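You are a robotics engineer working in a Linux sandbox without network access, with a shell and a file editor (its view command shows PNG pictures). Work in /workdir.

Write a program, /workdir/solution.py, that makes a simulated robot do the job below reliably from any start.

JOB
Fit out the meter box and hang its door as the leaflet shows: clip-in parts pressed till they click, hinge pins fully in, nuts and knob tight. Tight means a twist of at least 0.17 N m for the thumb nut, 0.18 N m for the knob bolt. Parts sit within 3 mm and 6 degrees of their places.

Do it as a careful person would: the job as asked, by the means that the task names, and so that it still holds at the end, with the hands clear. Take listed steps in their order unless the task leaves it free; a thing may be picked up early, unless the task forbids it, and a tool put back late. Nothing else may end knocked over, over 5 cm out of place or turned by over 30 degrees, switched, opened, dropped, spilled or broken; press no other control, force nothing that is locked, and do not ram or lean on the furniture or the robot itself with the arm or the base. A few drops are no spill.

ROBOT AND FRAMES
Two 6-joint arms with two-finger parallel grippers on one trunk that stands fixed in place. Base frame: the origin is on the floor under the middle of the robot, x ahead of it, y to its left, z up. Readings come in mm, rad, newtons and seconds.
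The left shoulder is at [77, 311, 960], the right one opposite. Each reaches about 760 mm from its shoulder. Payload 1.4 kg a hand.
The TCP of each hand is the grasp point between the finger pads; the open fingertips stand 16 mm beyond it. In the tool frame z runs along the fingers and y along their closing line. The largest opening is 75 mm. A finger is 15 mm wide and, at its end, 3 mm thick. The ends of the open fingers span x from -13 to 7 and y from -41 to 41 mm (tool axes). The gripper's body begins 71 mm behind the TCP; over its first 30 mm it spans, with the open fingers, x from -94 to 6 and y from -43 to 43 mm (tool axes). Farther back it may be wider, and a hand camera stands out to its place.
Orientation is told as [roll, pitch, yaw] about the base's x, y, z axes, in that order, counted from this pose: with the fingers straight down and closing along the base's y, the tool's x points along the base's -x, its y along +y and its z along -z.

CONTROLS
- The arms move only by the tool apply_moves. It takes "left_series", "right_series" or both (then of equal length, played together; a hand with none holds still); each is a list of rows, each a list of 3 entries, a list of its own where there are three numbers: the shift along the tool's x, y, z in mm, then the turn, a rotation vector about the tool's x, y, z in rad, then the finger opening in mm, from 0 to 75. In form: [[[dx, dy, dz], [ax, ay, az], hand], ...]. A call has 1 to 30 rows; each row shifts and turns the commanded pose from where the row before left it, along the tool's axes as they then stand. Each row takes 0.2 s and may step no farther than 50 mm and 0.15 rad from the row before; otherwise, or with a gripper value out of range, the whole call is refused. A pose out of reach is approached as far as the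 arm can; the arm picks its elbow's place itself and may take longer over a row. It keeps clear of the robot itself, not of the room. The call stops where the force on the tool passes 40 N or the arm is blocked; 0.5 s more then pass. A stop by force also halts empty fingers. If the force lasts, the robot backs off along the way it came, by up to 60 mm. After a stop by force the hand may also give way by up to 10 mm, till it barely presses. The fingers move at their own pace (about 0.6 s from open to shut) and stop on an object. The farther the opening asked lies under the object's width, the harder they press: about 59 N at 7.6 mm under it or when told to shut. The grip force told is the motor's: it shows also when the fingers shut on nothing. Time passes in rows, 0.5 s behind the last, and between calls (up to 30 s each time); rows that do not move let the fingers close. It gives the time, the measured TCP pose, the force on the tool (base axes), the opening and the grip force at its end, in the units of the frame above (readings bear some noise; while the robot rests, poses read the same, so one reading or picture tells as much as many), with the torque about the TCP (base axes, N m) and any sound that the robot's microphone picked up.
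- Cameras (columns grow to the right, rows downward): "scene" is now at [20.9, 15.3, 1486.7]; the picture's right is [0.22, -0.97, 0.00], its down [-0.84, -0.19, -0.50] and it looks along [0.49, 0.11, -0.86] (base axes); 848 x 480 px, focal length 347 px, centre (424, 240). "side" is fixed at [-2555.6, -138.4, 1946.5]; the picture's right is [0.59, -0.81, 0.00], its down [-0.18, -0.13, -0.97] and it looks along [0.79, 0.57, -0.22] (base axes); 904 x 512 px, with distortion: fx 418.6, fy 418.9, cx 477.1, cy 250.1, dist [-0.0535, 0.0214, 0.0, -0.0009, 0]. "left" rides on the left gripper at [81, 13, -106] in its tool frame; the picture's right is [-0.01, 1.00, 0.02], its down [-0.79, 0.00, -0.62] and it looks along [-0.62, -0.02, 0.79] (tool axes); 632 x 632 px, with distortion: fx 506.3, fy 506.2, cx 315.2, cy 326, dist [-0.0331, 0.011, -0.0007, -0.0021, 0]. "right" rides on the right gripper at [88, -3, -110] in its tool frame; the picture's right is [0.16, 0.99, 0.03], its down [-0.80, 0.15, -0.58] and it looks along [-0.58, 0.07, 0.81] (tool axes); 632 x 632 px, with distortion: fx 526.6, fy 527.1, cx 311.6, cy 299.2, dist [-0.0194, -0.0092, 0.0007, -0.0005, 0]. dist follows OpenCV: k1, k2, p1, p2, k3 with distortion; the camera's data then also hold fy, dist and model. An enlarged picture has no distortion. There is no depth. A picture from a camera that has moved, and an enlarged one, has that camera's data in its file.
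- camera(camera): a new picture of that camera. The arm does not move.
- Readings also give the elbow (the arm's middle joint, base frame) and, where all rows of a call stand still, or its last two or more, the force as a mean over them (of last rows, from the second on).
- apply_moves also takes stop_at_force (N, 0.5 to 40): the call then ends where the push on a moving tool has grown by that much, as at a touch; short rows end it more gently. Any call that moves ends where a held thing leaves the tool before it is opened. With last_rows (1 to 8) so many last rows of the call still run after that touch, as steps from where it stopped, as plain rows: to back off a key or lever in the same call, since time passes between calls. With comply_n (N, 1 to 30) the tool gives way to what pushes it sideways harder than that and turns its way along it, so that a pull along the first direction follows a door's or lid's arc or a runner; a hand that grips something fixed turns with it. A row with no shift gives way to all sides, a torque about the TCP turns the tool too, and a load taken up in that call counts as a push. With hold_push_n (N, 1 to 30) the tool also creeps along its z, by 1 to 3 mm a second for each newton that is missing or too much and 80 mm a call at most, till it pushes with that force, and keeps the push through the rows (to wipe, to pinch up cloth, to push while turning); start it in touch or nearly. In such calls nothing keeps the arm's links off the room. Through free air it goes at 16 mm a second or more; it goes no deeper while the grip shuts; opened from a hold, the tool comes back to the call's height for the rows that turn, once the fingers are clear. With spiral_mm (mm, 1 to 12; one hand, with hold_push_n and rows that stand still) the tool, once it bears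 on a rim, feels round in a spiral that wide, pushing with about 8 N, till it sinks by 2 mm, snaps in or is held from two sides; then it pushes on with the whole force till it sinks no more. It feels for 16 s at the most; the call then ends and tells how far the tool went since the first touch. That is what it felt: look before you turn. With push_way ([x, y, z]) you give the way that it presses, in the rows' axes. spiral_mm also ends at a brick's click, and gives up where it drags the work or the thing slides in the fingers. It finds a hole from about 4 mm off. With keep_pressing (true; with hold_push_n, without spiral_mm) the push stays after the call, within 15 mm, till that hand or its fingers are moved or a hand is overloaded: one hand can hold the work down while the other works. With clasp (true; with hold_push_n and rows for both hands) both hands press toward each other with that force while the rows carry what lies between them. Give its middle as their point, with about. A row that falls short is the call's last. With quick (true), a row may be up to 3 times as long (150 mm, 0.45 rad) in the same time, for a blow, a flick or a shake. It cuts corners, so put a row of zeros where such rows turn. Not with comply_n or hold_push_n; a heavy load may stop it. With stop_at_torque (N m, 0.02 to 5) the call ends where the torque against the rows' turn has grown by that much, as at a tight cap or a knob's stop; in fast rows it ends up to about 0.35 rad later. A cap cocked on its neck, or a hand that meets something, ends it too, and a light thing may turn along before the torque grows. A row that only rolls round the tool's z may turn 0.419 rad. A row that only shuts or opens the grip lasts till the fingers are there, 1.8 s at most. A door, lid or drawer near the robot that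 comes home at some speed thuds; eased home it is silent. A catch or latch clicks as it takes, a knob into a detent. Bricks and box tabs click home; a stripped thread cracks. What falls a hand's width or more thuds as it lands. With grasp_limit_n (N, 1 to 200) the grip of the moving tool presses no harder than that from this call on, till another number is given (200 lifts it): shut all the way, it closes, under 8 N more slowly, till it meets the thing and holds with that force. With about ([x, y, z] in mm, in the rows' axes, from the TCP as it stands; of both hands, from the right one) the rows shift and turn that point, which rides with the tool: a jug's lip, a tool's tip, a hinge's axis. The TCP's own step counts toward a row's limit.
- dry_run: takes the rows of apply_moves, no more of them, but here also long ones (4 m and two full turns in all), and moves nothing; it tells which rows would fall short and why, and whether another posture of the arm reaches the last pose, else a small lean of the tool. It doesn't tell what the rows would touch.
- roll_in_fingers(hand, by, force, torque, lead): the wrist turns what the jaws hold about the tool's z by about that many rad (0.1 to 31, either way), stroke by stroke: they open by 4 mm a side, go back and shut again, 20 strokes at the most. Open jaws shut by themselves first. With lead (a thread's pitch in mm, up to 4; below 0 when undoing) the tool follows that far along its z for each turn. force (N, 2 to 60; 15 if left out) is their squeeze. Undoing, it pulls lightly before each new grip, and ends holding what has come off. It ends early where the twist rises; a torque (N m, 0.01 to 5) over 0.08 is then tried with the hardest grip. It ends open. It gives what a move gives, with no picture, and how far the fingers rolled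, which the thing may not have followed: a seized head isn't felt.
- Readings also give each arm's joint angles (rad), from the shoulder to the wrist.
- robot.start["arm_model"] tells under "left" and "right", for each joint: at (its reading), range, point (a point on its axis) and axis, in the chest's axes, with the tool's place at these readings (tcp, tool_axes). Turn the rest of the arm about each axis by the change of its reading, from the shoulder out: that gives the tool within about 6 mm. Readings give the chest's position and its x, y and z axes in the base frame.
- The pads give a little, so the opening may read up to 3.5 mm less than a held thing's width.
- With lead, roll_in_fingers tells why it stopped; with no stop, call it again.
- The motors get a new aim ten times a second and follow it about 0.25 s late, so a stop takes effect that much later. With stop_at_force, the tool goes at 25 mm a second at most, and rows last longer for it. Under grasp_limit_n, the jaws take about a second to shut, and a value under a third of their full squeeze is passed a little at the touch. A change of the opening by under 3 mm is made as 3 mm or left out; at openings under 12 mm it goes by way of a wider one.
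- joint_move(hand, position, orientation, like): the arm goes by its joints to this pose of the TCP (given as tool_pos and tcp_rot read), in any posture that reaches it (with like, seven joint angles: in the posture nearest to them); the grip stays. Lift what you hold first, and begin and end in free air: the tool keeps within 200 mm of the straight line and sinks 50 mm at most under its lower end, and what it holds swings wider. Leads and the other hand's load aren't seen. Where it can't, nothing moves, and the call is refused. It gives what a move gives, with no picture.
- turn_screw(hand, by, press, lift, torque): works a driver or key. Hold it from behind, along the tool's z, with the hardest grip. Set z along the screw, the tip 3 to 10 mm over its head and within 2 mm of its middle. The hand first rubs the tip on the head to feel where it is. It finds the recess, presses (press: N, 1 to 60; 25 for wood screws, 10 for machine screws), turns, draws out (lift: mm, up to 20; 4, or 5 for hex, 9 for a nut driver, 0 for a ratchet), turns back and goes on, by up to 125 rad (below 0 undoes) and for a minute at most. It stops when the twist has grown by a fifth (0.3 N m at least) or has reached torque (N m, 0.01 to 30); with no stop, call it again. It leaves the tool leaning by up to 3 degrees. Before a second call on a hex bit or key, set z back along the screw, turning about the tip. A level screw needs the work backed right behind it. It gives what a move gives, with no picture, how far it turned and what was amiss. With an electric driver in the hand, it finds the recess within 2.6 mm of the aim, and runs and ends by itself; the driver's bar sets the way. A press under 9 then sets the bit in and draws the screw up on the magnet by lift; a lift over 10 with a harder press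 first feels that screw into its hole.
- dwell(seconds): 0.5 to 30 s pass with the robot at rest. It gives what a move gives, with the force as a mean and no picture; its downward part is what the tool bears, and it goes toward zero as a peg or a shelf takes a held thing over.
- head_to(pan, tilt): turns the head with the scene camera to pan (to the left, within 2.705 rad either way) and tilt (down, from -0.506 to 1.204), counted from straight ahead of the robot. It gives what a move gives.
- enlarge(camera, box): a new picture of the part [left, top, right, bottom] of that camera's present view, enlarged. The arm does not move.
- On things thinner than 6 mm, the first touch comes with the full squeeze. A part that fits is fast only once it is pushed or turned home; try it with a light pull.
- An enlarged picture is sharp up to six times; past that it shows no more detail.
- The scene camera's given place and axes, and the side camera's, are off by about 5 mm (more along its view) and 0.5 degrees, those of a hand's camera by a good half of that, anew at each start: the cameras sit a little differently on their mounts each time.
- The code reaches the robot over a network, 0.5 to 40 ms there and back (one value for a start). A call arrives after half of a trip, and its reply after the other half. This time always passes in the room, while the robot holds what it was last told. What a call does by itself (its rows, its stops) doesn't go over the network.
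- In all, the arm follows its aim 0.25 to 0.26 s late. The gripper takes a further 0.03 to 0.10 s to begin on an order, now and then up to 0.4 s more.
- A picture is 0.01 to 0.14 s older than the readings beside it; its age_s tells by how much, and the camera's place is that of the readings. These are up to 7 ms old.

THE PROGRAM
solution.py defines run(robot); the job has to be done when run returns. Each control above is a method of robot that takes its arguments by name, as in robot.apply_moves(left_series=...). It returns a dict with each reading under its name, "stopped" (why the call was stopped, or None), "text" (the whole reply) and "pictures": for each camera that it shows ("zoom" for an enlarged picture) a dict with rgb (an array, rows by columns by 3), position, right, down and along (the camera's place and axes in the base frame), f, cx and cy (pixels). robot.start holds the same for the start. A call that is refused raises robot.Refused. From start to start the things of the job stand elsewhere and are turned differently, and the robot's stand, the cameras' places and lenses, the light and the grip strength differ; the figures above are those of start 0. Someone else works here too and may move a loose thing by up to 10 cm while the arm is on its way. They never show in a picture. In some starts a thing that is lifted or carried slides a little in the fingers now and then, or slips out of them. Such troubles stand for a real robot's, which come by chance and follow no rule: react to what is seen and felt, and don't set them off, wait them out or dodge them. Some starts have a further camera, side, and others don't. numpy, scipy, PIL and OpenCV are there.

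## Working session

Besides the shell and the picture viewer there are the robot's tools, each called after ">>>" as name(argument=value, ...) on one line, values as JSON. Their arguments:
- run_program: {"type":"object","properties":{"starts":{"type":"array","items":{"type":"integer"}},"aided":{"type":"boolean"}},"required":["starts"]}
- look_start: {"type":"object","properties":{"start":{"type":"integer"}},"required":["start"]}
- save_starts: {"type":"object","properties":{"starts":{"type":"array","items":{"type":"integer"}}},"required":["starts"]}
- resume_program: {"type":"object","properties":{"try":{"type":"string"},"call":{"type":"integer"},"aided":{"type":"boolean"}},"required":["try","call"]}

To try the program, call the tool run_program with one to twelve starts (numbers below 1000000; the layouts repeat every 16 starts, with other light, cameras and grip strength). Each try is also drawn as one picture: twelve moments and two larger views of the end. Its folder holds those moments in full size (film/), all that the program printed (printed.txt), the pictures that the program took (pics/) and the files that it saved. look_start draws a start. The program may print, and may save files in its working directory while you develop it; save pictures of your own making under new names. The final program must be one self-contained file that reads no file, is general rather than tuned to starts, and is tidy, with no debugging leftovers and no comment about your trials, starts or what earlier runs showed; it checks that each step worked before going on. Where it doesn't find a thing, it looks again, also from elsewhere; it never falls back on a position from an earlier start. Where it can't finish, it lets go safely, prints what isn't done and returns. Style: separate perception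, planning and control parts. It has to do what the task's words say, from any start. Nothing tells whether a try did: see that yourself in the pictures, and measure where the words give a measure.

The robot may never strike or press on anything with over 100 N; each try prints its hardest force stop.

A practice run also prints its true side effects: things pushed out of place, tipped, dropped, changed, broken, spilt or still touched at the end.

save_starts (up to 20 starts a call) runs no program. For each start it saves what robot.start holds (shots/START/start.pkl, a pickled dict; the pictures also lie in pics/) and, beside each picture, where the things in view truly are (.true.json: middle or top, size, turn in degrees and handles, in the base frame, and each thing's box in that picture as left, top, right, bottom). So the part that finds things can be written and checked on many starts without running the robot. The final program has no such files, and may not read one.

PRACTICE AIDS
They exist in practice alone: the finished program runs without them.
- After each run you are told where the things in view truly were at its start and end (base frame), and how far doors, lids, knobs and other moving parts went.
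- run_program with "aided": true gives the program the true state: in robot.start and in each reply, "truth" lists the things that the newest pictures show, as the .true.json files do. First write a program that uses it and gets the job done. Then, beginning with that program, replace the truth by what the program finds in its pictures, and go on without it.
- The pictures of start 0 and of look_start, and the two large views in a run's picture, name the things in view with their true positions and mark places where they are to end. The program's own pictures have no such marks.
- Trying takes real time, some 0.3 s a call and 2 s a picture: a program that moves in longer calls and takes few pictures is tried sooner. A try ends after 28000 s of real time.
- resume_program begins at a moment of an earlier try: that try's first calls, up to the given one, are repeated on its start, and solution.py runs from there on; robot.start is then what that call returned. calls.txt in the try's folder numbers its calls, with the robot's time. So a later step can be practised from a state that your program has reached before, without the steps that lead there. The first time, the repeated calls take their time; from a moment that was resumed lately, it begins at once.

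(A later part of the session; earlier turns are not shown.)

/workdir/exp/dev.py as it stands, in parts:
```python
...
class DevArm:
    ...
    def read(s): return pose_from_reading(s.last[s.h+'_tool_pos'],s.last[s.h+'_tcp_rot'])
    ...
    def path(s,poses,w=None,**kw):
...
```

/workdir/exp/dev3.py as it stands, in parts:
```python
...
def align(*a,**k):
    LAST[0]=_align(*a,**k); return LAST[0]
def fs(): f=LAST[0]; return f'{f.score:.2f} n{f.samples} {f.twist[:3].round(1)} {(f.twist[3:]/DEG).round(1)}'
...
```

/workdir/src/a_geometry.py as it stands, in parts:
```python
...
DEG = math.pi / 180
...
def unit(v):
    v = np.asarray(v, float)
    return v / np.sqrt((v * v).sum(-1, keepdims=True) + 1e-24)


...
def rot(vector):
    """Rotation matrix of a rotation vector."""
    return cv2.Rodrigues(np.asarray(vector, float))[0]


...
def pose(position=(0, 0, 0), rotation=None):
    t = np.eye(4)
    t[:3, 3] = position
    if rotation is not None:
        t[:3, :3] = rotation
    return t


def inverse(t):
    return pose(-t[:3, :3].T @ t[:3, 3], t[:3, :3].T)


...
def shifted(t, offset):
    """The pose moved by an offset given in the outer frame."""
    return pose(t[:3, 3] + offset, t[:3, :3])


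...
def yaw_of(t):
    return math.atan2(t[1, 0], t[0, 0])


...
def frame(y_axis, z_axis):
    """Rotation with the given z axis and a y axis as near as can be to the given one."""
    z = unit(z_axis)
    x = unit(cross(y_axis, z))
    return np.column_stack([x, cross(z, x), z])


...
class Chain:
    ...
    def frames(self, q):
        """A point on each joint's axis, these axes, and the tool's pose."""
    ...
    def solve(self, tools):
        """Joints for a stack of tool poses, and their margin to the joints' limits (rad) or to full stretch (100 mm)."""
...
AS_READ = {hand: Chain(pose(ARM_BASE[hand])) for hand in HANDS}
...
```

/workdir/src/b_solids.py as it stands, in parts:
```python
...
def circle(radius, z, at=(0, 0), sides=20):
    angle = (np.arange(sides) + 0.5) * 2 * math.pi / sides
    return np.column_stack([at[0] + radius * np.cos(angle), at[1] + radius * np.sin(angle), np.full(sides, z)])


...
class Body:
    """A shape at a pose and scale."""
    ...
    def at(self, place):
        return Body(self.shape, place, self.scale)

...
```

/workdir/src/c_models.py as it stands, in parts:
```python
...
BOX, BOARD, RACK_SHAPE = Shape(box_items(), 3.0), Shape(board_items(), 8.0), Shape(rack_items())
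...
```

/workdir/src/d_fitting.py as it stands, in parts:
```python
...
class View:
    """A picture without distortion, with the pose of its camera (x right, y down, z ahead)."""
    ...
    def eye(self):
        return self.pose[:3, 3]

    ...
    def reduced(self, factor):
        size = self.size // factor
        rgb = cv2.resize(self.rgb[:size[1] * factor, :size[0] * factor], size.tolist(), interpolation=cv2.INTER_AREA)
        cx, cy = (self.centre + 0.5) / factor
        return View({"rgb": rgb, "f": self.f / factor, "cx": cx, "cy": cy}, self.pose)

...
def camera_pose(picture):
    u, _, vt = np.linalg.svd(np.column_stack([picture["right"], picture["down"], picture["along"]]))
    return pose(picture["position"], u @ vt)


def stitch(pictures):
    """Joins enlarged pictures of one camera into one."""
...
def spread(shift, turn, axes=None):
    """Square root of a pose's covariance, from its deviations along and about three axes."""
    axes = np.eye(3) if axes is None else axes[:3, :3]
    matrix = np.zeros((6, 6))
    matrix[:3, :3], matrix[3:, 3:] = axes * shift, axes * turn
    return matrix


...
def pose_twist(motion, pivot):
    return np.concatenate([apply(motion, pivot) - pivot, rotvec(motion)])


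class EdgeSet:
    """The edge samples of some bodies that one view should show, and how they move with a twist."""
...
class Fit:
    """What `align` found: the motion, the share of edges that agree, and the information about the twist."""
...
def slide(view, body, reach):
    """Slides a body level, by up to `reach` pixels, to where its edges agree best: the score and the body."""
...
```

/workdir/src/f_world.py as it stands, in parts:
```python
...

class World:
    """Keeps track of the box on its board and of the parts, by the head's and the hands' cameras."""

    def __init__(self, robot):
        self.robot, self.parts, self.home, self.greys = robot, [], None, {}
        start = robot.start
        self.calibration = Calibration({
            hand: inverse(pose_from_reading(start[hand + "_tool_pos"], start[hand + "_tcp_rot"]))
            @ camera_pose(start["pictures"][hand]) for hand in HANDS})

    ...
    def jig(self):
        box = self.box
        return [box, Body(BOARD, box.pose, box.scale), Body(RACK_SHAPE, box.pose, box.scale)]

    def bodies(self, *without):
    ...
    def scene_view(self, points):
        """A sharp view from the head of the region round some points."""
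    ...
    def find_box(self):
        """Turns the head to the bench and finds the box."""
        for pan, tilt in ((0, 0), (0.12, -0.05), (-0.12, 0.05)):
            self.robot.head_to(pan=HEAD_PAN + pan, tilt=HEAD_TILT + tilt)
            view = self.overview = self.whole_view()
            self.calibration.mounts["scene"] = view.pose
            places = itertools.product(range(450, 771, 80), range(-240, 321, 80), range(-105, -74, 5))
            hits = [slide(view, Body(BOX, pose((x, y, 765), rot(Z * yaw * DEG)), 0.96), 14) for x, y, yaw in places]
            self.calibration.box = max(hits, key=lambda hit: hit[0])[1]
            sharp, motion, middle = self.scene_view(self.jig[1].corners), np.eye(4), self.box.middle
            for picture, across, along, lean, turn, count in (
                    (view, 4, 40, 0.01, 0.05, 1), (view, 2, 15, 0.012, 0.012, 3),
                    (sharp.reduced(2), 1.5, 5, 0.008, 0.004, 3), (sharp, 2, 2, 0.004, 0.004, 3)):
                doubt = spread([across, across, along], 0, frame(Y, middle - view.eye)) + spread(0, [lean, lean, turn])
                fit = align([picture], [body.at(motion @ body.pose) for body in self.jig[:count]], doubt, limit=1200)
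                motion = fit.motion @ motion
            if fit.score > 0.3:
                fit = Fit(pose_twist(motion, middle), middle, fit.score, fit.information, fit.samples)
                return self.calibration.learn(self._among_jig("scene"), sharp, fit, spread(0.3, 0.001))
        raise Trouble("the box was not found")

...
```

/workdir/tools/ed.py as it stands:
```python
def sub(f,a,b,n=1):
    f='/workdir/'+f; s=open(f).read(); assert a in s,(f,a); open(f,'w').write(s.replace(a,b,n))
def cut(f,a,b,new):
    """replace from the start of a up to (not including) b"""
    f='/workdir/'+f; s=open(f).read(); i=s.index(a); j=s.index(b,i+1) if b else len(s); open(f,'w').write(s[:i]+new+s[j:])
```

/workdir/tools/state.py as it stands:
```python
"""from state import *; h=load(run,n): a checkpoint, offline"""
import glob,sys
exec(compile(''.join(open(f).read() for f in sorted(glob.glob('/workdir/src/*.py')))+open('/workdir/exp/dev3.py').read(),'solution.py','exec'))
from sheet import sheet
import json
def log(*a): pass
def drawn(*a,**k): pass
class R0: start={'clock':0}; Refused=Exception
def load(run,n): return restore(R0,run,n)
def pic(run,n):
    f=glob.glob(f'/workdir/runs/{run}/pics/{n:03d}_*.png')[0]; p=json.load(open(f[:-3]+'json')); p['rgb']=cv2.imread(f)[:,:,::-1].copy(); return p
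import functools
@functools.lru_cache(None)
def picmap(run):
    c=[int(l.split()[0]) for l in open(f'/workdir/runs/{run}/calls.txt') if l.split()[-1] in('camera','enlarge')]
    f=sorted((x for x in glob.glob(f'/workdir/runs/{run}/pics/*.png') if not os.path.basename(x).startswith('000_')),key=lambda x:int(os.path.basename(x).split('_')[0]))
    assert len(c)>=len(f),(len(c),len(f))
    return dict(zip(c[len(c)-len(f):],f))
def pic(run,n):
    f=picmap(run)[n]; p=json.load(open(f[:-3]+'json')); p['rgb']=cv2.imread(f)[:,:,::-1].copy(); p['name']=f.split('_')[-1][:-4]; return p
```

View /workdir/runs/039_start23/pics/004_scene.png

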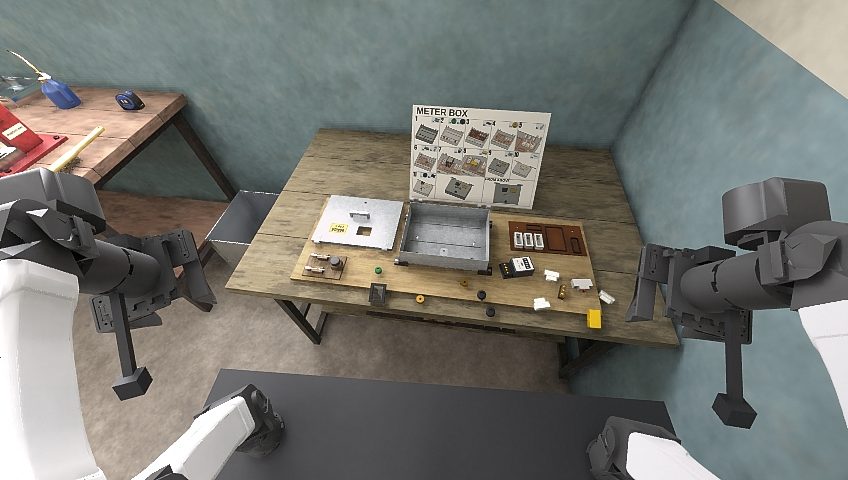

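```bash
cd /workdir && cat src/d_fitting.py
```

```text
# ======================================================================================
# Perception, part 1: fitting solid models to the edges in pictures.
# ======================================================================================

DIRECTIONS = 8


class View:
    """A picture without distortion, with the pose of its camera (x right, y down, z ahead)."""

    def __init__(self, picture, place=None):
        self.rgb, self.f = picture["rgb"], float(picture["f"])
        self.centre = np.array([picture["cx"], picture["cy"]]) - 0.5
        self.size = np.array(self.rgb.shape[1::-1])
        if picture.get("dist") is not None:
            wanted = np.array([[self.f, 0, self.centre[0]], [0, self.f, self.centre[1]], [0, 0, 1]])
            lens = wanted.copy()
            lens[1, 1] = picture["fy"]
            maps = cv2.initUndistortRectifyMap(lens, np.array(picture["dist"], float), None, wanted,
                                               self.rgb.shape[1::-1], cv2.CV_32FC1)
            self.rgb = cv2.remap(self.rgb, *maps, cv2.INTER_CUBIC, borderMode=cv2.BORDER_REPLICATE)
        self.pose = camera_pose(picture) if place is None else place
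        self.blockers = []

    @property
    def eye(self):
        return self.pose[:3, 3]

    def move_to(self, place):
        """Corrects the camera's pose; what rides with the camera goes along."""
        motion, self.pose = place @ inverse(self.pose), place
        self.blockers = [body.at(motion @ body.pose) for body in self.blockers]

    def project(self, points):
        local = (np.asarray(points, float) - self.eye) @ self.pose[:3, :3]
        return local[..., :2] / np.maximum(local[..., 2:], 1e-3) * self.f + self.centre

    def ray(self, pixel):
        flat = (np.asarray(pixel, float) - self.centre) / self.f
        return unit(np.concatenate([flat, np.ones_like(flat[..., :1])], -1)) @ self.pose[:3, :3].T

    def at_height(self, pixel, z):
        ray = self.ray(pixel)
        return self.eye + ray * (z - self.eye[2]) / ray[..., 2:]

    def shows(self, pixels, border=4):
        return ((pixels > border) & (pixels < self.size - 1 - border)).all(-1)

    def pixels_per_mm(self, point):
        return self.f / max((point - self.eye) @ self.pose[:3, 2], 1.0)

    def area(self, body):
        return cv2.contourArea(cv2.convexHull(self.project(body.corners).astype(np.float32)))

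    def reduced(self, factor):
        size = self.size // factor
        rgb = cv2.resize(self.rgb[:size[1] * factor, :size[0] * factor], size.tolist(), interpolation=cv2.INTER_AREA)
        cx, cy = (self.centre + 0.5) / factor
        return View({"rgb": rgb, "f": self.f / factor, "cx": cx, "cy": cy}, self.pose)

    def tensor(self):
        """Products of the colour gradient's components, relative to the brightness round about."""
        image = cv2.GaussianBlur(self.rgb.astype(np.float32), (0, 0), 0.7)
        gx, gy = cv2.Sobel(image, -1, 1, 0, scale=0.125), cv2.Sobel(image, -1, 0, 1, scale=0.125)
        total = np.ones((1, 3))
        light = (cv2.blur(cv2.transform(image, total / 3), (25, 25)) + 30) ** 2
        return cv2.merge([cv2.transform(p, total) / light for p in (gx * gx, gx * gy, gy * gy)])

    def edge_maps(self):
        """For each of a few directions: how good an edge of that direction lies close to each pixel."""
        maps = []
        for angle in np.arange(DIRECTIONS) * math.pi / DIRECTIONS:
            c, s = math.cos(angle), math.sin(angle)
            across = cv2.transform(self.tensor, 5 * np.array([[c * c, 2 * c * s, s * s]]) - [4, 0, 4])
            strength = np.maximum(np.sqrt(np.maximum(across, 0)) - 0.01, 0)
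            maps.append(cv2.GaussianBlur(cv2.dilate(strength / (strength + 0.04), None), (0, 0), 0.8))
        return np.array(maps) - 0.5 * np.mean(maps, 0)

    def edge_profiles(self, pixels, normals, reach):
        """Along each normal, pixel by pixel: how good an edge peaks there (0 to 1), and its exact offset."""
        steps = np.arange(-reach - 1, reach + 2, dtype=np.float32)
        tangents = normals[:, ::-1] * [1, -1]
        line = pixels[:, None] + normals[:, None] * steps[:, None]
        t = sum(cv2.remap(self.tensor, (line + side * tangents[:, None]).astype(np.float32), None,
                          cv2.INTER_LINEAR, borderMode=cv2.BORDER_REPLICATE) for side in (-2, 0, 2)) / 3
        nx, ny = normals[:, :1].astype(np.float32), normals[:, 1:].astype(np.float32)
        across = np.maximum(t[..., 0] * nx * nx + 2 * t[..., 1] * nx * ny + t[..., 2] * ny * ny, 0)
        strength = np.sqrt(np.maximum(across - 5 * (t[..., 0] + t[..., 2] - across), 0))[:, 1:-1]
        slope = np.sqrt(across)
        before, here, after = slope[:, :-2], slope[:, 1:-1], slope[:, 2:]
        peak = (here > before) & (here >= after)
        offsets = steps[1:-1] + peak * 0.5 * (before - after) / np.minimum(before - 2 * here + after, -1e-9)
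        strength = np.maximum(strength - 0.004, 0)
        rival = ndimage.maximum_filter1d(here, 9, axis=1)
        return peak * strength / (0.7 * strength + 0.3 * rival + 0.025), offsets


def camera_pose(picture):
    u, _, vt = np.linalg.svd(np.column_stack([picture["right"], picture["down"], picture["along"]]))
    return pose(picture["position"], u @ vt)


def stitch(pictures):
    """Joins enlarged pictures of one camera into one."""
    f = min(p["f"] for p in pictures)
    centres = [np.array([p["cx"], p["cy"]]) for p in pictures]
    low = np.min([-c * f / p["f"] for p, c in zip(pictures, centres)], 0)
    high = np.max([(p["rgb"].shape[1::-1] - c) * f / p["f"] for p, c in zip(pictures, centres)], 0)
    width, height = np.rint(high - low).astype(int).tolist()
    canvas = np.zeros((height, width, 3), np.uint8)
    for picture, centre in zip(pictures, centres):
        k = f / picture["f"]
        matrix = np.column_stack([k * np.eye(2), k * (-0.5 - centre) - low - 0.5])
        padded = cv2.copyMakeBorder(picture["rgb"], 1, 1, 1, 1, cv2.BORDER_REPLICATE)
        cv2.warpAffine(padded, matrix, (width, height), canvas, borderMode=cv2.BORDER_TRANSPARENT)
    return {**pictures[0], "rgb": canvas, "f": f, "cx": -low[0], "cy": -low[1]}


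def spread(shift, turn, axes=None):
    """Square root of a pose's covariance, from its deviations along and about three axes."""
    axes = np.eye(3) if axes is None else axes[:3, :3]
    matrix = np.zeros((6, 6))
    matrix[:3, :3], matrix[3:, 3:] = axes * shift, axes * turn
    return matrix


def twist_pose(twist, pivot):
    """The motion that turns about the pivot by the twist's last three numbers and shifts by its first three."""
    return shifted(turned(np.eye(4), twist[3:], pivot), twist[:3])


def pose_twist(motion, pivot):
    return np.concatenate([apply(motion, pivot) - pivot, rotvec(motion)])


class EdgeSet:
    """The edge samples of some bodies that one view should show, and how they move with a twist."""

    def __init__(self, view, bodies, blockers, pivot, limit):
        found = [np.zeros((0, 8))]
        for number, body in enumerate(bodies):
            index, points, weights = body.visible_edges(view.eye)
            tangents = body.shape.tangents[index] @ body.pose[:3, :3].T
            found.append(np.column_stack([points, tangents, weights, np.full(len(index), number)]))
        found = np.vstack(found)
        found = found[view.shows(view.project(found[:, :3]))]
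        found = found[thin_out(len(found), 2 * limit)]
        for number, other in enumerate([*bodies, *blockers, *view.blockers]):
            found = found[(found[:, 7] == number) | ~other.hides(found[:, :3], view.eye)]
        found = found[thin_out(len(found), limit)]
        self.points, self.weights = found[:, :3], found[:, 6]
        self.pixels = view.project(self.points)
        self.normals = unit(view.project(self.points + 0.1 * found[:, 3:6]) - self.pixels)[:, ::-1] * [-1, 1]
        local = (self.points - view.eye) @ view.pose[:3, :3]
        depth = -np.sum(self.normals * local[:, :2], 1) / local[:, 2]
        gain = (np.column_stack([self.normals, depth]) * view.f / local[:, 2:]) @ view.pose[:3, :3].T
        self.slopes = np.hstack([gain, cross(self.points - pivot, gain)])


def thin_out(count, limit):
    return np.arange(count) if count <= limit else np.linspace(0, count - 1, limit).astype(int)


class Fit:
    """What `align` found: the motion, the share of edges that agree, and the information about the twist."""

    def __init__(self, twist, pivot, score, information, samples):
        self.twist, self.pivot, self.motion = twist, pivot, twist_pose(twist, pivot)
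        self.score, self.information, self.samples = score, information, samples


def _attraction(quality, offsets, width):
    """For each place on each profile: the pull of the best edge near by, and that edge's offset."""
    pull, target = np.zeros_like(quality), offsets.copy()
    count = quality.shape[1]
    reach = min(int(2.2 * width) + 1, count - 1)
    for step in range(-reach, reach + 1):
        source, here = slice(max(step, 0), count + min(step, 0)), slice(max(-step, 0), count + min(-step, 0))
        candidate = quality[:, source] * np.float32(math.exp(-0.5 * (step / width) ** 2))
        np.copyto(target[:, here], offsets[:, source], where=candidate > pull[:, here])
        np.maximum(pull[:, here], candidate, out=pull[:, here])
    return pull, target


def _descend(slopes, weights, quality, offsets, centre, tries, widths):
    """Iterated edge matching from many first guesses at once, on the linearised problem."""
    count, size = slopes.shape
    reach = quality.shape[1] // 2
    rows = np.arange(count) * quality.shape[1] + reach
    products = (slopes[:, :, None] * slopes[:, None, :]).reshape(count, -1)
    for width in widths:
        pull, target = _attraction(quality, offsets, width)
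        for _ in range(3):
            where = rows + np.clip(np.rint(tries @ slopes.T), -reach, reach).astype(int)
            gain = pull.ravel()[where] * (weights * min(1.0, 60 / weights.sum()) / width ** 2)
            matrix = (gain @ products).reshape(-1, size, size) + np.eye(size)
            tries = np.linalg.solve(matrix, ((gain * target.ravel()[where]) @ slopes - centre)[..., None])[..., 0]
        where = rows + np.clip(np.rint(tries @ slopes.T), -reach, reach).astype(int)
        agreement = pull.ravel()[where] * weights
        merit = agreement.sum(1) / weights.sum() - 0.003 * np.sum((tries + centre) ** 2, 1)
        order = np.argsort(-merit)[:max(1, len(tries) // 2)]
        tries = tries[order]
    return tries[0], agreement[order[0]]


def align(views, bodies, uncertainty, pivot=None, blockers=(), tries=120, limit=500):
    """Finds the one rigid motion of the bodies that lays their edges on those in the views.

    `uncertainty` (6 x n, see `spread`) tells how far the twist about the pivot may be from zero.
    """
    pivot = bodies[0].middle if pivot is None else pivot
    random = np.random.default_rng(0)
    state = np.zeros(uncertainty.shape[1])
    for scatter, count in ((1.2, tries), (0.3, tries // 4), (0.0, 1)):
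        motion = twist_pose(uncertainty @ state, pivot)
        moved = [body.at(motion @ body.pose) for body in bodies]
        sets = [EdgeSet(view, moved, blockers, apply(motion, pivot), limit if count == 1 else limit // 2)
                for view in views]
        slopes, weights = np.vstack([s.slopes for s in sets]), np.concatenate([s.weights for s in sets])
        if weights.sum() < 5:
            return Fit(np.zeros(6), pivot, 0.0, np.zeros((6, 6)), 0)
        wander = scatter * float(np.percentile(np.linalg.norm(slopes @ uncertainty, axis=1), 80))
        reach = int(min(2.5 * wander + 6, 150))
        profiles = [view.edge_profiles(s.pixels, s.normals, reach) for view, s in zip(views, sets) if len(s.pixels)]
        guesses = scatter * random.standard_normal((max(count, 1), len(state)))
        guesses[0] = 0
        widths = [w for w in (12.0, 6.0, 3.0) if w < wander] + [1.8, 1.2]
        step, agreement = _descend(slopes @ uncertainty, weights, np.vstack([p[0] for p in profiles]),
                                   np.vstack([p[1] for p in profiles]), state, guesses, widths)
        state += step
    information = slopes.T @ (slopes * agreement[:, None]) * min(1.0, 60 / weights.sum())
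    return Fit(uncertainty @ state, pivot, float(agreement.sum() / weights.sum()), information, len(weights))



def align_widely(view, bodies, uncertainty, pivot, blockers=()):
    """`align` for a large uncertainty: first on a reduced picture, from several starting places."""
    random, coarse = np.random.default_rng(0), view.reduced(2)
    best, best_score = np.eye(4), -1.0
    for attempt in range(10):
        start = twist_pose(uncertainty @ random.standard_normal(uncertainty.shape[1]) * 0.5 * (attempt > 0), pivot)
        for share in (0.7, 0.25):
            fit = align([coarse], [body.at(start @ body.pose) for body in bodies], share * uncertainty, pivot, blockers, 300)
            start = fit.motion @ start
        if fit.score > best_score:
            best, best_score = start, fit.score
        if best_score > 0.5:
            break
    fit = align([view], [body.at(best @ body.pose) for body in bodies], spread(2.0, 0.008), apply(best, pivot), blockers)
    return Fit(pose_twist(fit.motion @ best, pivot), pivot, fit.score, fit.information, fit.samples)


def slide(view, body, reach):
    """Slides a body level, by up to `reach` pixels, to where its edges agree best: the score and the body."""
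    index, points, weights = body.visible_edges(view.eye, 160)
    pixels = view.project(points)
    along = view.project(points + 0.1 * body.shape.tangents[index] @ body.pose[:3, :3].T) - pixels
    direction = np.rint(np.arctan2(along[:, 0], -along[:, 1]) * DIRECTIONS / math.pi).astype(int) % DIRECTIONS
    inside = view.shows(pixels, reach)
    column, row = np.rint(pixels[inside] - reach).astype(int).T
    windows = np.lib.stride_tricks.sliding_window_view(view.edge_maps, (2 * reach + 1,) * 2, (1, 2))
    scores = np.tensordot(weights[inside].astype(np.float32), windows[direction[inside], row, column], 1)
    shift = np.array(np.unravel_index(scores.argmax(), scores.shape))[::-1] - reach
    middle = view.at_height(view.project(body.middle) + shift, body.middle[2])
    return float(scores.max() / weights.sum()), body.at(shifted(body.pose, middle - body.middle))
```

```bash
cd /workdir/tools && export OMP_NUM_THREADS=1 && cat > /tmp/t1.py <<'EOF'
import sys; sys.path.insert(0,'/workdir/tools')
from state import *
run='039_start23'
for n0 in (4,12,20):
    view=View(pic(run,n0))
    places = itertools.product(range(450, 771, 80), range(-240, 321, 80), range(-105, -74, 5))
    hits = [slide(view, Body(BOX, pose((x, y, 765), rot(Z * yaw * DEG)), 0.96), 14) for x, y, yaw in places]
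    hits.sort(key=lambda h:-h[0])
    print([(round(s,3),b.pose[:2,3].round(),round(yaw_of(b.pose)/DEG)) for s,b in hits[:8]])
    box=hits[0][1]; jig=[box,Body(BOARD,box.pose,box.scale),Body(RACK_SHAPE,box.pose,box.scale)]
    sharp=View(stitch([pic(run,n) for n in range(n0+1,n0+7)]),view.pose); motion=np.eye(4); middle=box.middle
    for picture, across, along, lean, turn, count in (
            (view, 4, 40, 0.01, 0.05, 1), (view, 2, 15, 0.012, 0.012, 3),
            (sharp.reduced(2), 1.5, 5, 0.008, 0.004, 3), (sharp, 2, 2, 0.004, 0.004, 3)):
        doubt = spread([across, across, along], 0, frame(Y, middle - view.eye)) + spread(0, [lean, lean, turn])
        fit = align([picture], [body.at(motion @ body.pose) for body in jig[:count]], doubt, limit=1200)
        motion = fit.motion @ motion; print('  ',fs())
    if n0==4:
        im=sharp.rgb.copy(); e=EdgeSet(sharp,[b.at(motion@b.pose) for b in jig],(),np.zeros(3),3000)
        for u in e.pixels: cv2.circle(im,tuple(u.astype(int)),2,(255,0,255),-1)
        cv2.imwrite('/tmp/s.jpg',cv2.resize(im,None,fx=.5,fy=.5,interpolation=cv2.INTER_AREA)[:,:,::-1])
EOF
python3 /tmp/t1.py
```

```text
[(0.509, array([584., -13.]), -95), (0.475, array([580., -10.]), -90), (0.461, array([587.,  -4.]), -85), (0.445, array([581.,  -3.]), -90), (0.428, array([587.,  -4.]), -100), (0.423, array([599., 232.]), -95), (0.422, array([578.,  -7.]), -95), (0.418, array([581.,  -6.]), -85)]
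   0.45 n1200 [-10.3   8.2  22.6] [-0.1  0.   1.2]
   0.34 n1200 [-4.1  0.8  4.2] [-0.3 -0.   0.5]
   0.31 n1200 [0.7 0.2 0.3] [-0.2 -0.1  0. ]
   0.24 n1200 [ 0.7 -0.6 -0. ] [-0.   0.   0.1]
[(0.493, array([588.,  -5.]), -90), (0.477, array([587.,  -2.]), -95), (0.44, array([587.,  -2.]), -85), (0.438, array([599., 231.]), -95), (0.432, array([581.,  -3.]), -90), (0.428, array([588.,  -5.]), -100), (0.425, array([604., 229.]), -90), (0.41, array([582.,  -6.]), -95)]
   0.44 n1200 [-14.    2.   24.9] [-0.1 -0.  -2.6]
   0.33 n1200 [-0.7  0.   1.1] [-0.  -0.1 -0.1]
   0.29 n1200 [-1.1  0.1  1.5] [ 0.1 -0.1 -0.2]
   0.22 n1200 [ 0.  -0.3  0.5] [-0.1 -0.  -0. ]
[(0.502, array([583., -14.]), -95), (0.499, array([583., -11.]), -90), (0.451, array([583.,  -8.]), -85), (0.449, array([581.,  -4.]), -95), (0.439, array([581.,  -4.]), -90), (0.429, array([581.,  -1.]), -85), (0.427, array([598., 227.]), -90), (0.421, array([591., 235.]), -95)]
   0.47 n1200 [-9.6  8.6 20.6] [-0.   0.1  1.1]
   0.36 n1200 [-3.3  0.7  3.1] [-0.2  0.1  0.5]
   0.29 n1200 [-0.1  0.4  1. ] [-0.2 -0.   0.1]
   0.24 n1200 [0.8 0.4 0.3] [-0.1 -0.   0.1]
```

View /tmp/s.jpg

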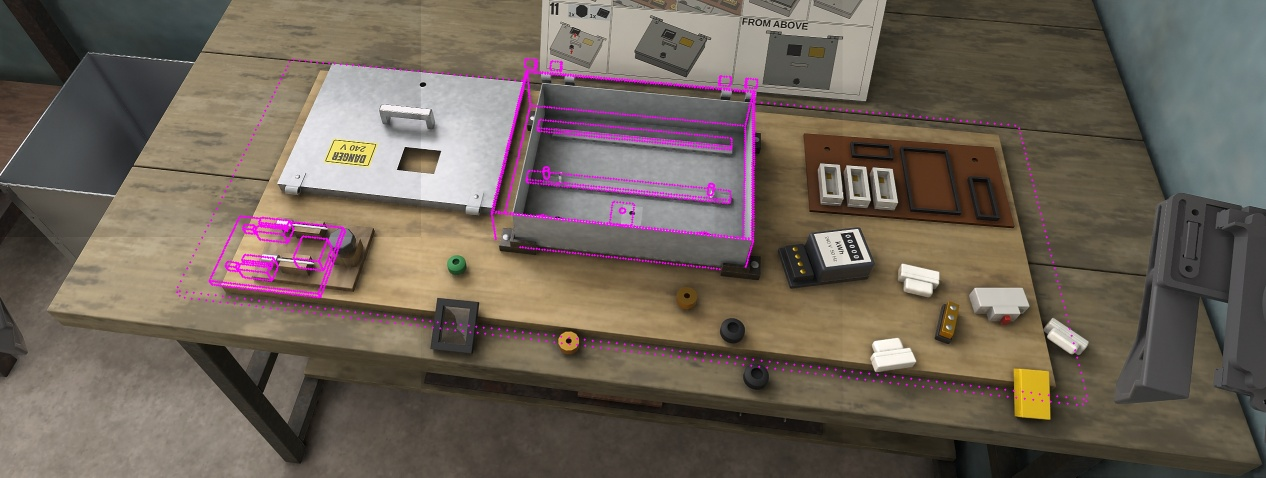

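```bash
cd /workdir/tools && export OMP_NUM_THREADS=1 && cat > /tmp/p1.py <<'EOF'
from ed import *
f='src/f_world.py'
sub(f,'''        box = self.box
        return [box, Body(BOARD, box.pose, box.scale), Body(RACK_SHAPE, box.pose, box.scale)]
''','''        return jig_of(self.box)
''')
sub(f,'''class World:
''','''def jig_of(box):
    """The box, and the board and the pins' rack that it is joined to."""
    return [box, Body(BOARD, box.pose, box.scale), Body(RACK_SHAPE, box.pose, box.scale)]


def fit_jig(view, box, across, along, lean, turn):
    """Fits the jig to a view, given the doubts across and along the line of sight and about the level and upright axes."""
    doubt = spread([across, across, along], 0, frame(Y, box.middle - view.eye)) + spread(0, [lean, lean, turn])
    return align([view], jig_of(box), doubt, limit=1200)


def guess_box(view):
    """Where the box most likely stands in a view of the whole bench."""
    places = itertools.product(range(450, 771, 80), range(-240, 321, 80), range(-105, -74, 5))
    hits = [slide(view, Body(BOX, pose((x, y, 765), rot(Z * yaw * DEG)), 0.96), 14) for x, y, yaw in places]
    boxes = [box.at(shifted(box.pose, farther * unit(box.middle - view.eye)))
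             for _, box in sorted(hits, key=lambda hit: -hit[0])[:6] for farther in (-50, -25, 0, 25, 50)]
    fit, box = max(((fit_jig(view, box, 5, 14, 0.01, 0.04), box) for box in boxes), key=lambda pair: pair[0].score)
    return box.at(fit.motion @ box.pose)


class World:
''')
cut(f,'''            places = itertools.product(range(450''','''            if fit.score > 0.3:
                fit = Fit(''','''            box = self.calibration.box = guess_box(view)
            sharp = self.scene_view(self.jig[1].corners)
            box = box.at(fit_jig(sharp.reduced(2), box, 1.5, 5, 0.008, 0.004).motion @ box.pose)
            fit = fit_jig(sharp, box, 2, 2, 0.004, 0.004)
''')
sub(f,'''                fit = Fit(pose_twist(motion, middle), middle, fit.score, fit.information, fit.samples)
''','''                twist = pose_twist(fit.motion @ box.pose @ inverse(self.box.pose), fit.pivot)
                fit = Fit(twist, fit.pivot, fit.score, fit.information, fit.samples)
''')
EOF
python3 -c "import sys; sys.path.insert(0,'.'); exec(open('/tmp/p1.py').read())"
cat > d_box2.py <<'EOF'
from state import *
import time
fs_=sorted(glob.glob('/workdir/shots/*/pics/*scene.png'))+[f for r in sorted(glob.glob('/workdir/runs/03[5-9]*')+glob.glob('/workdir/runs/04*')) for f in sorted(glob.glob(r+'/pics/0[012]?_scene.png'))[1:]]
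for f in fs_:
    p=json.load(open(f[:-3]+'json')); p['rgb']=cv2.imread(f)[:,:,::-1].copy(); v=View(p); t=time.time()
    b=guess_box(v); fit=fit_jig(v,b,1,3,.004,.004); print(f.split('/')[3],b.pose[:3,3].round(),round(fit.score,2),round(time.time()-t,1),end=' | ')
EOF
python3 d_box2.py
```

```text
0 [569.  76. 764.] 0.46 1.9 | 1 [625. -95. 740.] 0.48 1.9 | 10 [683.  81. 726.] 0.38 1.4 | 11 [588. 181. 769.] 0.45 1.6 | 12 [619. 180. 746.] 0.31 1.5 | 13 [640. 139. 770.] 0.45 1.9 | 14 [646. -39. 793.] 0.49 2.0 | 15 [577.  64. 796.] 0.42 3.2 | 16 [569.  82. 755.] 0.36 2.1 | 2 [556. 112. 763.] 0.35 1.8 | 21 [601. 101. 786.] 0.37 1.6 | 3 [663. 117. 753.] 0.38 2.0 | 32 [567.  70. 754.] 0.35 2.5 | 37 [600. 118. 790.] 0.46 2.4 | 4 [619. -34. 778.] 0.38 4.3 | 5 [614. 113. 781.] 0.4 3.9 | 6 [674.  47. 742.] 0.44 3.6 | 7 [613. -22. 735.] 0.46 3.5 | 8 [587. 115. 773.] 0.34 2.3 | 9 [569. 149. 741.] 0.39 2.7 | 036_start0 [569.  77. 762.] 0.48 4.3 | 036_start2 [557. 111. 761.] 0.48 1.7 | 036_start3 [662. 116. 753.] 0.47 1.6 | 036_start4 [618. -33. 778.] 0.46 1.8 | 037_start1 [625. -96. 740.] 0.48 2.3 | 037_start2 [555. 111. 764.] 0.49 2.1 | 037_start3 [662. 116. 754.] 0.48 1.5 | 037_start6 [672.  46. 743.] 0.44 1.7 | 039_start18 [558.  97. 765.] 0.48 1.6 | 039_start19 [671. 107. 744.] 0.47 1.8 | 039_start22 [686.  42. 744.] 0.42 1.9 | 039_start23 [613. -16. 731.] 0.42 1.6 | 039_start23 [615. -15. 730.] 0.41 1.5 | 039_start23 [610. -15. 733.] 0.44 2.6 | 
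```

```bash
cd /workdir/tools && export OMP_NUM_THREADS=1 && cat > /tmp/t1.py <<'EOF'
import sys; sys.path.insert(0,'/workdir/tools')
from state import *
for run,ns in (('039_start22',(812,851,887,926,962,1001,1069)),('039_start18',(248,))):
    st=sorted(int(os.path.basename(x)[5:-4]) for x in glob.glob(f'/workdir/runs/{run}/state*.pkl'))
    h=load(run,st[0])
    for n in ns:
        m=max(k for k in picmap(run) if k<=n); p=pic(run,m); hand=p['name']
        T=camera_pose(p)@inverse(h.calibration.mounts[hand]); q=AS_READ[hand].solve(T)[0]; P=AS_READ[hand].frames(q)[0]
        print(m,hand,'tcp',T[:3,3].round(),'cam',np.round(p['position']),'wrist',P[-1].round(),'j4',P[3].round(),'lean',lean(T),'q',(q/DEG).round(),'z',T[:3,2],'x',T[:3,0])
EOF
python3 /tmp/t1.py; cat /workdir/exp/e20.py | head -40; python3 -c "
import cv2
im=cv2.imread('/workdir/start0/pics/000_side.png'); print(im.shape)"
```

```text
812 right tcp [331. 276. 814.] cam [228. 209. 755.] wrist [203. 192. 892.] j4 [183. 124. 913.] lean 78 q [ 74.  62.  83. -39.  41.  18.] z [ 0.83  0.51 -0.22] x [-0.24 -0.01 -0.97]
851 right tcp [330. 282. 815.] cam [226. 215. 760.] wrist [203. 200. 897.] j4 [184. 132. 920.] lean 76 q [ 74.  63.  80. -35.  41.  19.] z [ 0.83  0.5  -0.24] x [-0.26 -0.02 -0.97]
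887 right tcp [330. 281. 816.] cam [229. 216. 754.] wrist [199. 197. 890.] j4 [180. 129. 909.] lean 79 q [ 74.  64.  82. -41.  43.  17.] z [ 0.85  0.5  -0.19] x [-0.22  0.   -0.98]
926 right tcp [332. 282. 816.] cam [228. 215. 762.] wrist [206. 200. 900.] j4 [187. 133. 925.] lean 75 q [ 74.  62.  80. -33.  41.  20.] z [ 0.83  0.5  -0.25] x [-0.28 -0.03 -0.96]
962 right tcp [331. 281. 817.] cam [229. 216. 756.] wrist [201. 196. 892.] j4 [181. 128. 911.] lean 79 q [ 74.  63.  82. -41.  42.  17.] z [ 0.84  0.51 -0.19] x [-0.22  0.01 -0.97]
1001 right tcp [332. 281. 815.] cam [227. 214. 762.] wrist [206. 200. 900.] j4 [186. 133. 925.] lean 75 q [ 74.  62.  80. -33.  41.  20.] z [ 0.83  0.5  -0.26] x [-0.27 -0.04 -0.96]
1069 right tcp [331. 284. 813.] cam [230. 219. 752.] wrist [202. 200. 888.] j4 [183. 131. 908.] lean 79 q [ 74.  64.  80. -40.  42.  17.] z [ 0.84  0.51 -0.2 ] x [-0.23  0.   -0.97]
240 right tcp [336.  16. 840.] cam [206. -21. 840.] wrist [238. -26. 975.] j4 [ 209.  -71. 1026.] lean 53 q [ 57.  18. 133. -17.  30.  38.] z [ 0.76  0.25 -0.6 ] x [-0.63  0.02 -0.78]

def run(robot):
    SPY[0]=robot=Spy(robot); h=Handler(robot); rng=np.random.default_rng(1); out=[]; dry=[]
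    for hand,arm in h.arms.items(): arm.get_in_step(PARKED[hand]); arm.opening=30.
    def rec(tag,paths):
        before={a:(a.target,a.joints,a.posture) for a in paths}; drive(paths)
        for a in paths: out.append(dict(tag=tag,hand=a.hand,path=np.array([w.joints for w in paths[a]]),joints0=before[a][1],lead0=before[a][2].lead,joints=a.joints,reading=a.posture.reading,lead=a.posture.lead))
    for k in range(16):
        G={}
        for hand,arm in h.arms.items():
            s=1 if hand=='left' else -1
            while True:
                p=np.array([rng.uniform(300,680),s*rng.uniform(170,330),875]); o=arm.chain.outward(p); l=rng.uniform(0,.7)
                T=pose(p,rot(cross(o,Z)*l)@rot(o*rng.uniform(-.2,.2))@rot(Z*rng.uniform(-1.4,1.4))@TOOL_DOWN)
                if arm.chain.solve([T,lifted(T,25)])[1].min()>.1 and arm.chain.solve(T)[0][2]<(1.2 if k%2 else 3): break
            G[arm]=T; arm.fly([arm.target,arm.chain.solve(lifted(T,25))[0]])
        rec('first',{a:(lambda p:p+p[-1:])(a.line(T,speed=25)) for a,T in G.items()})
        for j in range(2):
            P={}
            for a,T in G.items(): p=a.line(lifted(T,9)); p=p+a.line(T,speed=15,start=p[-1]); P[a]=p+p[-1:]
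            rec('again',P)
        rec('up',{a:(lambda p:p+p[-1:])(a.line(lifted(T,25))) for a,T in G.items()})
    for hand,arm in h.arms.items():
        arm.fly([arm.target,arm.chain.solve(PARKED[hand])[0]])
    for hand,arm in h.arms.items():
        for k in range(60):
            s=1 if hand=='left' else -1; rng=np.random.default_rng(k+int(abs(robot.start['left_tool_pos'][0])*1000))
            while True:
                p=np.array([rng.uniform(260,450),s*rng.uniform(-330,330),rng.uniform(750,900)]); o=arm.chain.outward(p); l=rng.uniform(0.3,1.4)
                T=pose(p,rot(Z*rng.uniform(-.9,.9))@rot(cross(o,Z)*l)@rot(Z*rng.uniform(-2,2))@TOOL_DOWN); q,m=AS_READ[hand].solve(T)
                if m>.05 and AS_READ[hand].frames(q)[0][3:,0].min()<240: break
            ch=inverse(arm.command)@T
            r=robot.dry_run(**{hand+'_series':[[ch[:3,3].tolist(),rotvec(ch).tolist(),30]]}); dry.append((hand,q,r['text']))
    pickle.dump((out,dry),open('log.pkl','wb')); print(dry[0][2][:300])
(512, 904, 3)
```

View /workdir/runs/039_start22/film.png

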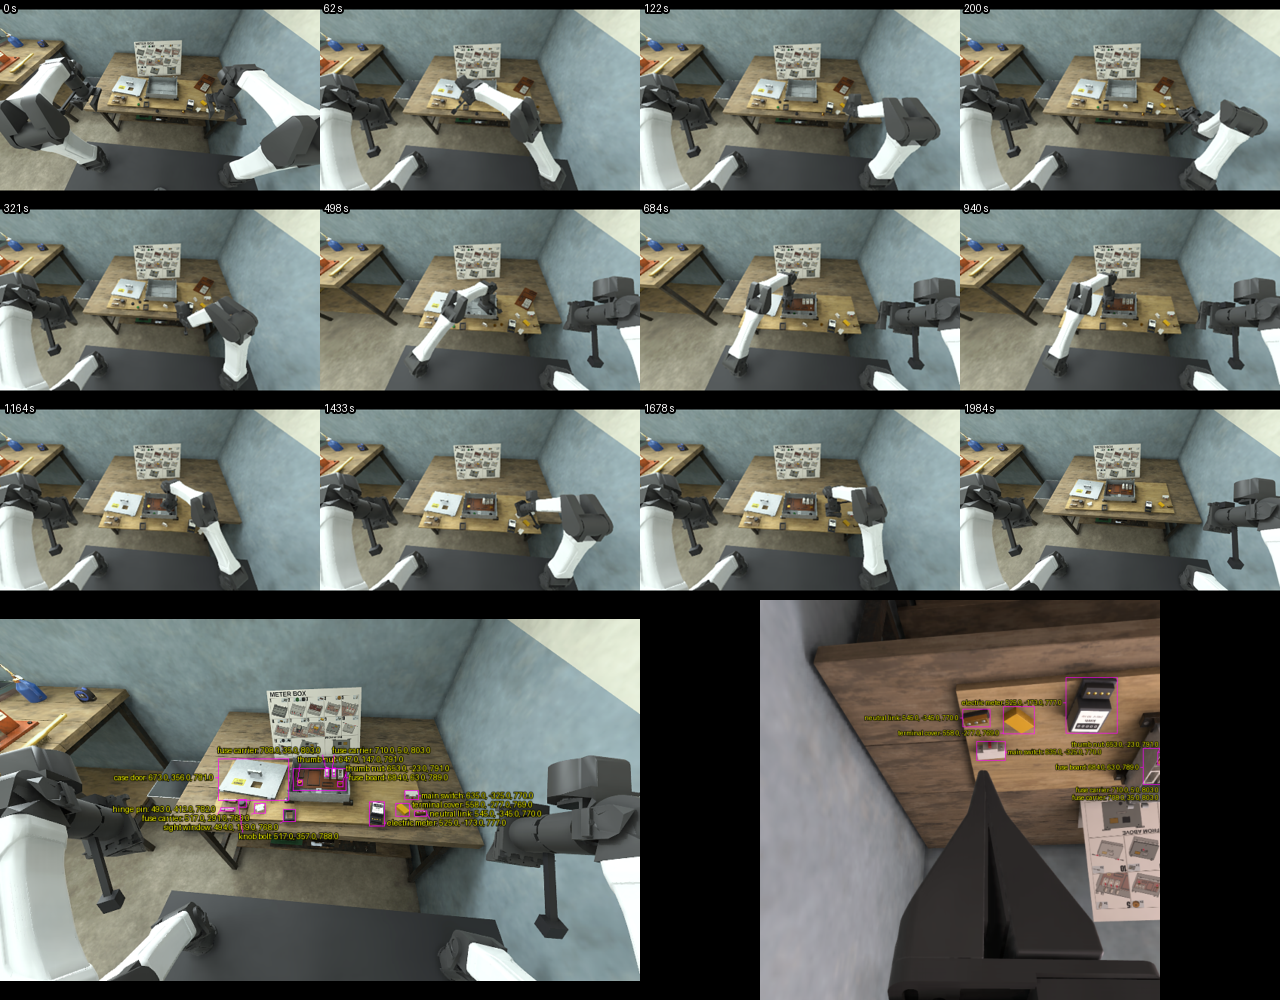

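```bash
cd /workdir/tools && export OMP_NUM_THREADS=1 && cat > q.py <<'EOF'
"""q.py RUN n n ...: as-read pose at the last hand picture before call n"""
from state import *
run=sys.argv[1]
st=sorted(int(os.path.basename(x)[5:-4]) for x in glob.glob(f'/workdir/runs/{run}/state*.pkl'))
for n in map(int,sys.argv[2:]):
    h=load(run,max([s for s in st if s<=n] or st[:1]))
    m=max(k for k,f in picmap(run).items() if k<=n and f[-8:] in('left.png','ight.png')); p=pic(run,m); hand=p['name']
    T=camera_pose(p)@inverse(h.calibration.mounts[hand]); q,mg=AS_READ[hand].solve(T); P=AS_READ[hand].frames(q)[0]
    print(m,hand,'tcp',T[:3,3].round(),'cam',np.round(p['position']),'wrist',P[-1].round(),'lean',lean(T),'q',(q/DEG).round(),'margin %.2f'%mg,'off',(h.calibration[hand,'offset']/DEG).round(1))
EOF
python3 q.py 039_start18 929 971 1017 1337; python3 q.py 039_start19 684 770; cat > l.sh <<'EOF'
#!/bin/bash
awk -v a=$2 -v b=$3 '{n=substr($1,2)+0; if(n>=a&&n<=b) print}' /workdir/runs/$1/log.txt | grep -v "${4:-XXXX}" | sed 's/ [0-9]*s\]/]/; s/  */ /g; s/\[ /[/g' | cut -c1-${W:-130}
EOF
chmod +x l.sh; ./l.sh 039_start18 922 931; ./l.sh 039_start19 680 686
```

```text
924 left tcp [514. 187. 821.] cam [375. 188. 847.] wrist [438. 186. 975.] lean 41 q [-17.  30. 113.  -2. -12. -16.] margin 1.09 off [ 0.4  0.9 -0.3  3.7 -0.1 -0.9]
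971 left tcp [ 443. -117.  801.] cam [458.  10. 863.] wrist [437. -83. 970.] lean 26 q [-46.  66.  44.  50.  17.  46.] margin 0.17 off [ 0.4  0.9 -0.3  3.7 -0.1 -0.9]
1012 left tcp [509. 126. 816.] cam [377. 130. 868.] wrist [464. 128. 982.] lean 30 q [-23.  38.  94.  20. -12. -23.] margin 1.19 off [ 0.4  0.9 -0.3  3.7 -0.1 -0.9]
1332 left tcp [522. 124. 849.] cam [519. 237. 936.] wrist [ 510.  122. 1021.] lean 15 q [-22.  50.  62.  58.  11.  65.] margin 0.45 off [ 0.4  0.8 -0.2  3.7 -0.1 -0.9]
683 right tcp [490.  54. 800.] cam [373.  50. 868.] wrist [464.  51. 970.] lean 24 q [41. 65. 45. 50. 14. 38.] margin 0.18 off [-0.7  0.5  0.3  1.8 -0.3  1.4]
770 left tcp [488.  53. 790.] cam [500. 164. 859.] wrist [495.  73. 961.] lean 21 q [-28.  56.  65.  51.  20.  61.] margin 0.50 off [-0.8  1.1  0.2 -0.9 -1.3  0.2]
[922] sight 0.48 n500 [0.1 0.2 0. ] [0.1 0.1 -0.1]
[922] load 0.56 n140 [0.1 -0. 0. ] [0. -0.1 -0.1] w 16.5
[922] off [-0.8 -0.6 10.6] [-0. -0.2 0.2] lean 38
[924] sight 0.49 n500 [0.5 0.2 0.1] [-0. -0.1 0. ]
[924] load 0.59 n125 [-0.1 -0. -0.2] [-0.1 -0.4 0. ] w 16.5
[924] off [-0.5 -3. 1.6] [-0.3 -0.1 0.3] lean 38
[924] misfit [1.8 3. ]
[925] push 10 [-1.7 -2.2 1.5] [-2.3, 1.2, 13.2]
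[926] push 16 [-1.9 -2.5 0.6] [-3.2, -0.5, 18.3]
[927] NOTE heard: snap
[927] push 22 [-3.7 -2.7 -3.7] [-1.8, -1.6, 23.7]
[928] push 6 [-2.3 -0.9 0.6] [0.5, -1.4, 8.0]
[929] TROUBLE left hand out of reach, approached as far as the arm can: row 1 (row 1: the arm can't take that pose
[929] from this posture; short by 0.0 mm and 0.105 rad) <module>:75 run:2618 run:2537 persist:2340 carry_out:2380 fit:2402 clip_in
[681] sight 0.67 n500 [-0. -0.1 0. ] [-0.1 0.1 -0. ]
[681] load 0.61 n85 [0. 0. 0.] [0.1 -0.2 0. ] w 19.7
[681] off [-0.3 0.1 18.4] [0.4 0.1 0. ] lean 23
[683] sight 0.65 n500 [0.7 -0.2 0.5] [0.1 -0.1 -0.1]
[683] load 0.65 n83 [-0.1 0. -0.1] [-0.2 -0.2 -0.1] w 19.4
[683] off [0.4 0.1 6.2] [-0.2 0.1 -0.2] lean 22
[683] misfit [6.3 0.4]
[684] TROUBLE right hand out of reach, approached as far as the arm can: row 1 (row 1: the arm can't take that pos
[684] e from this posture; short by 0.0 mm and 0.07 rad) <module>:75 run:2618 run:2537 persist:2340 carry_out:2380 fit:2402 start_
```

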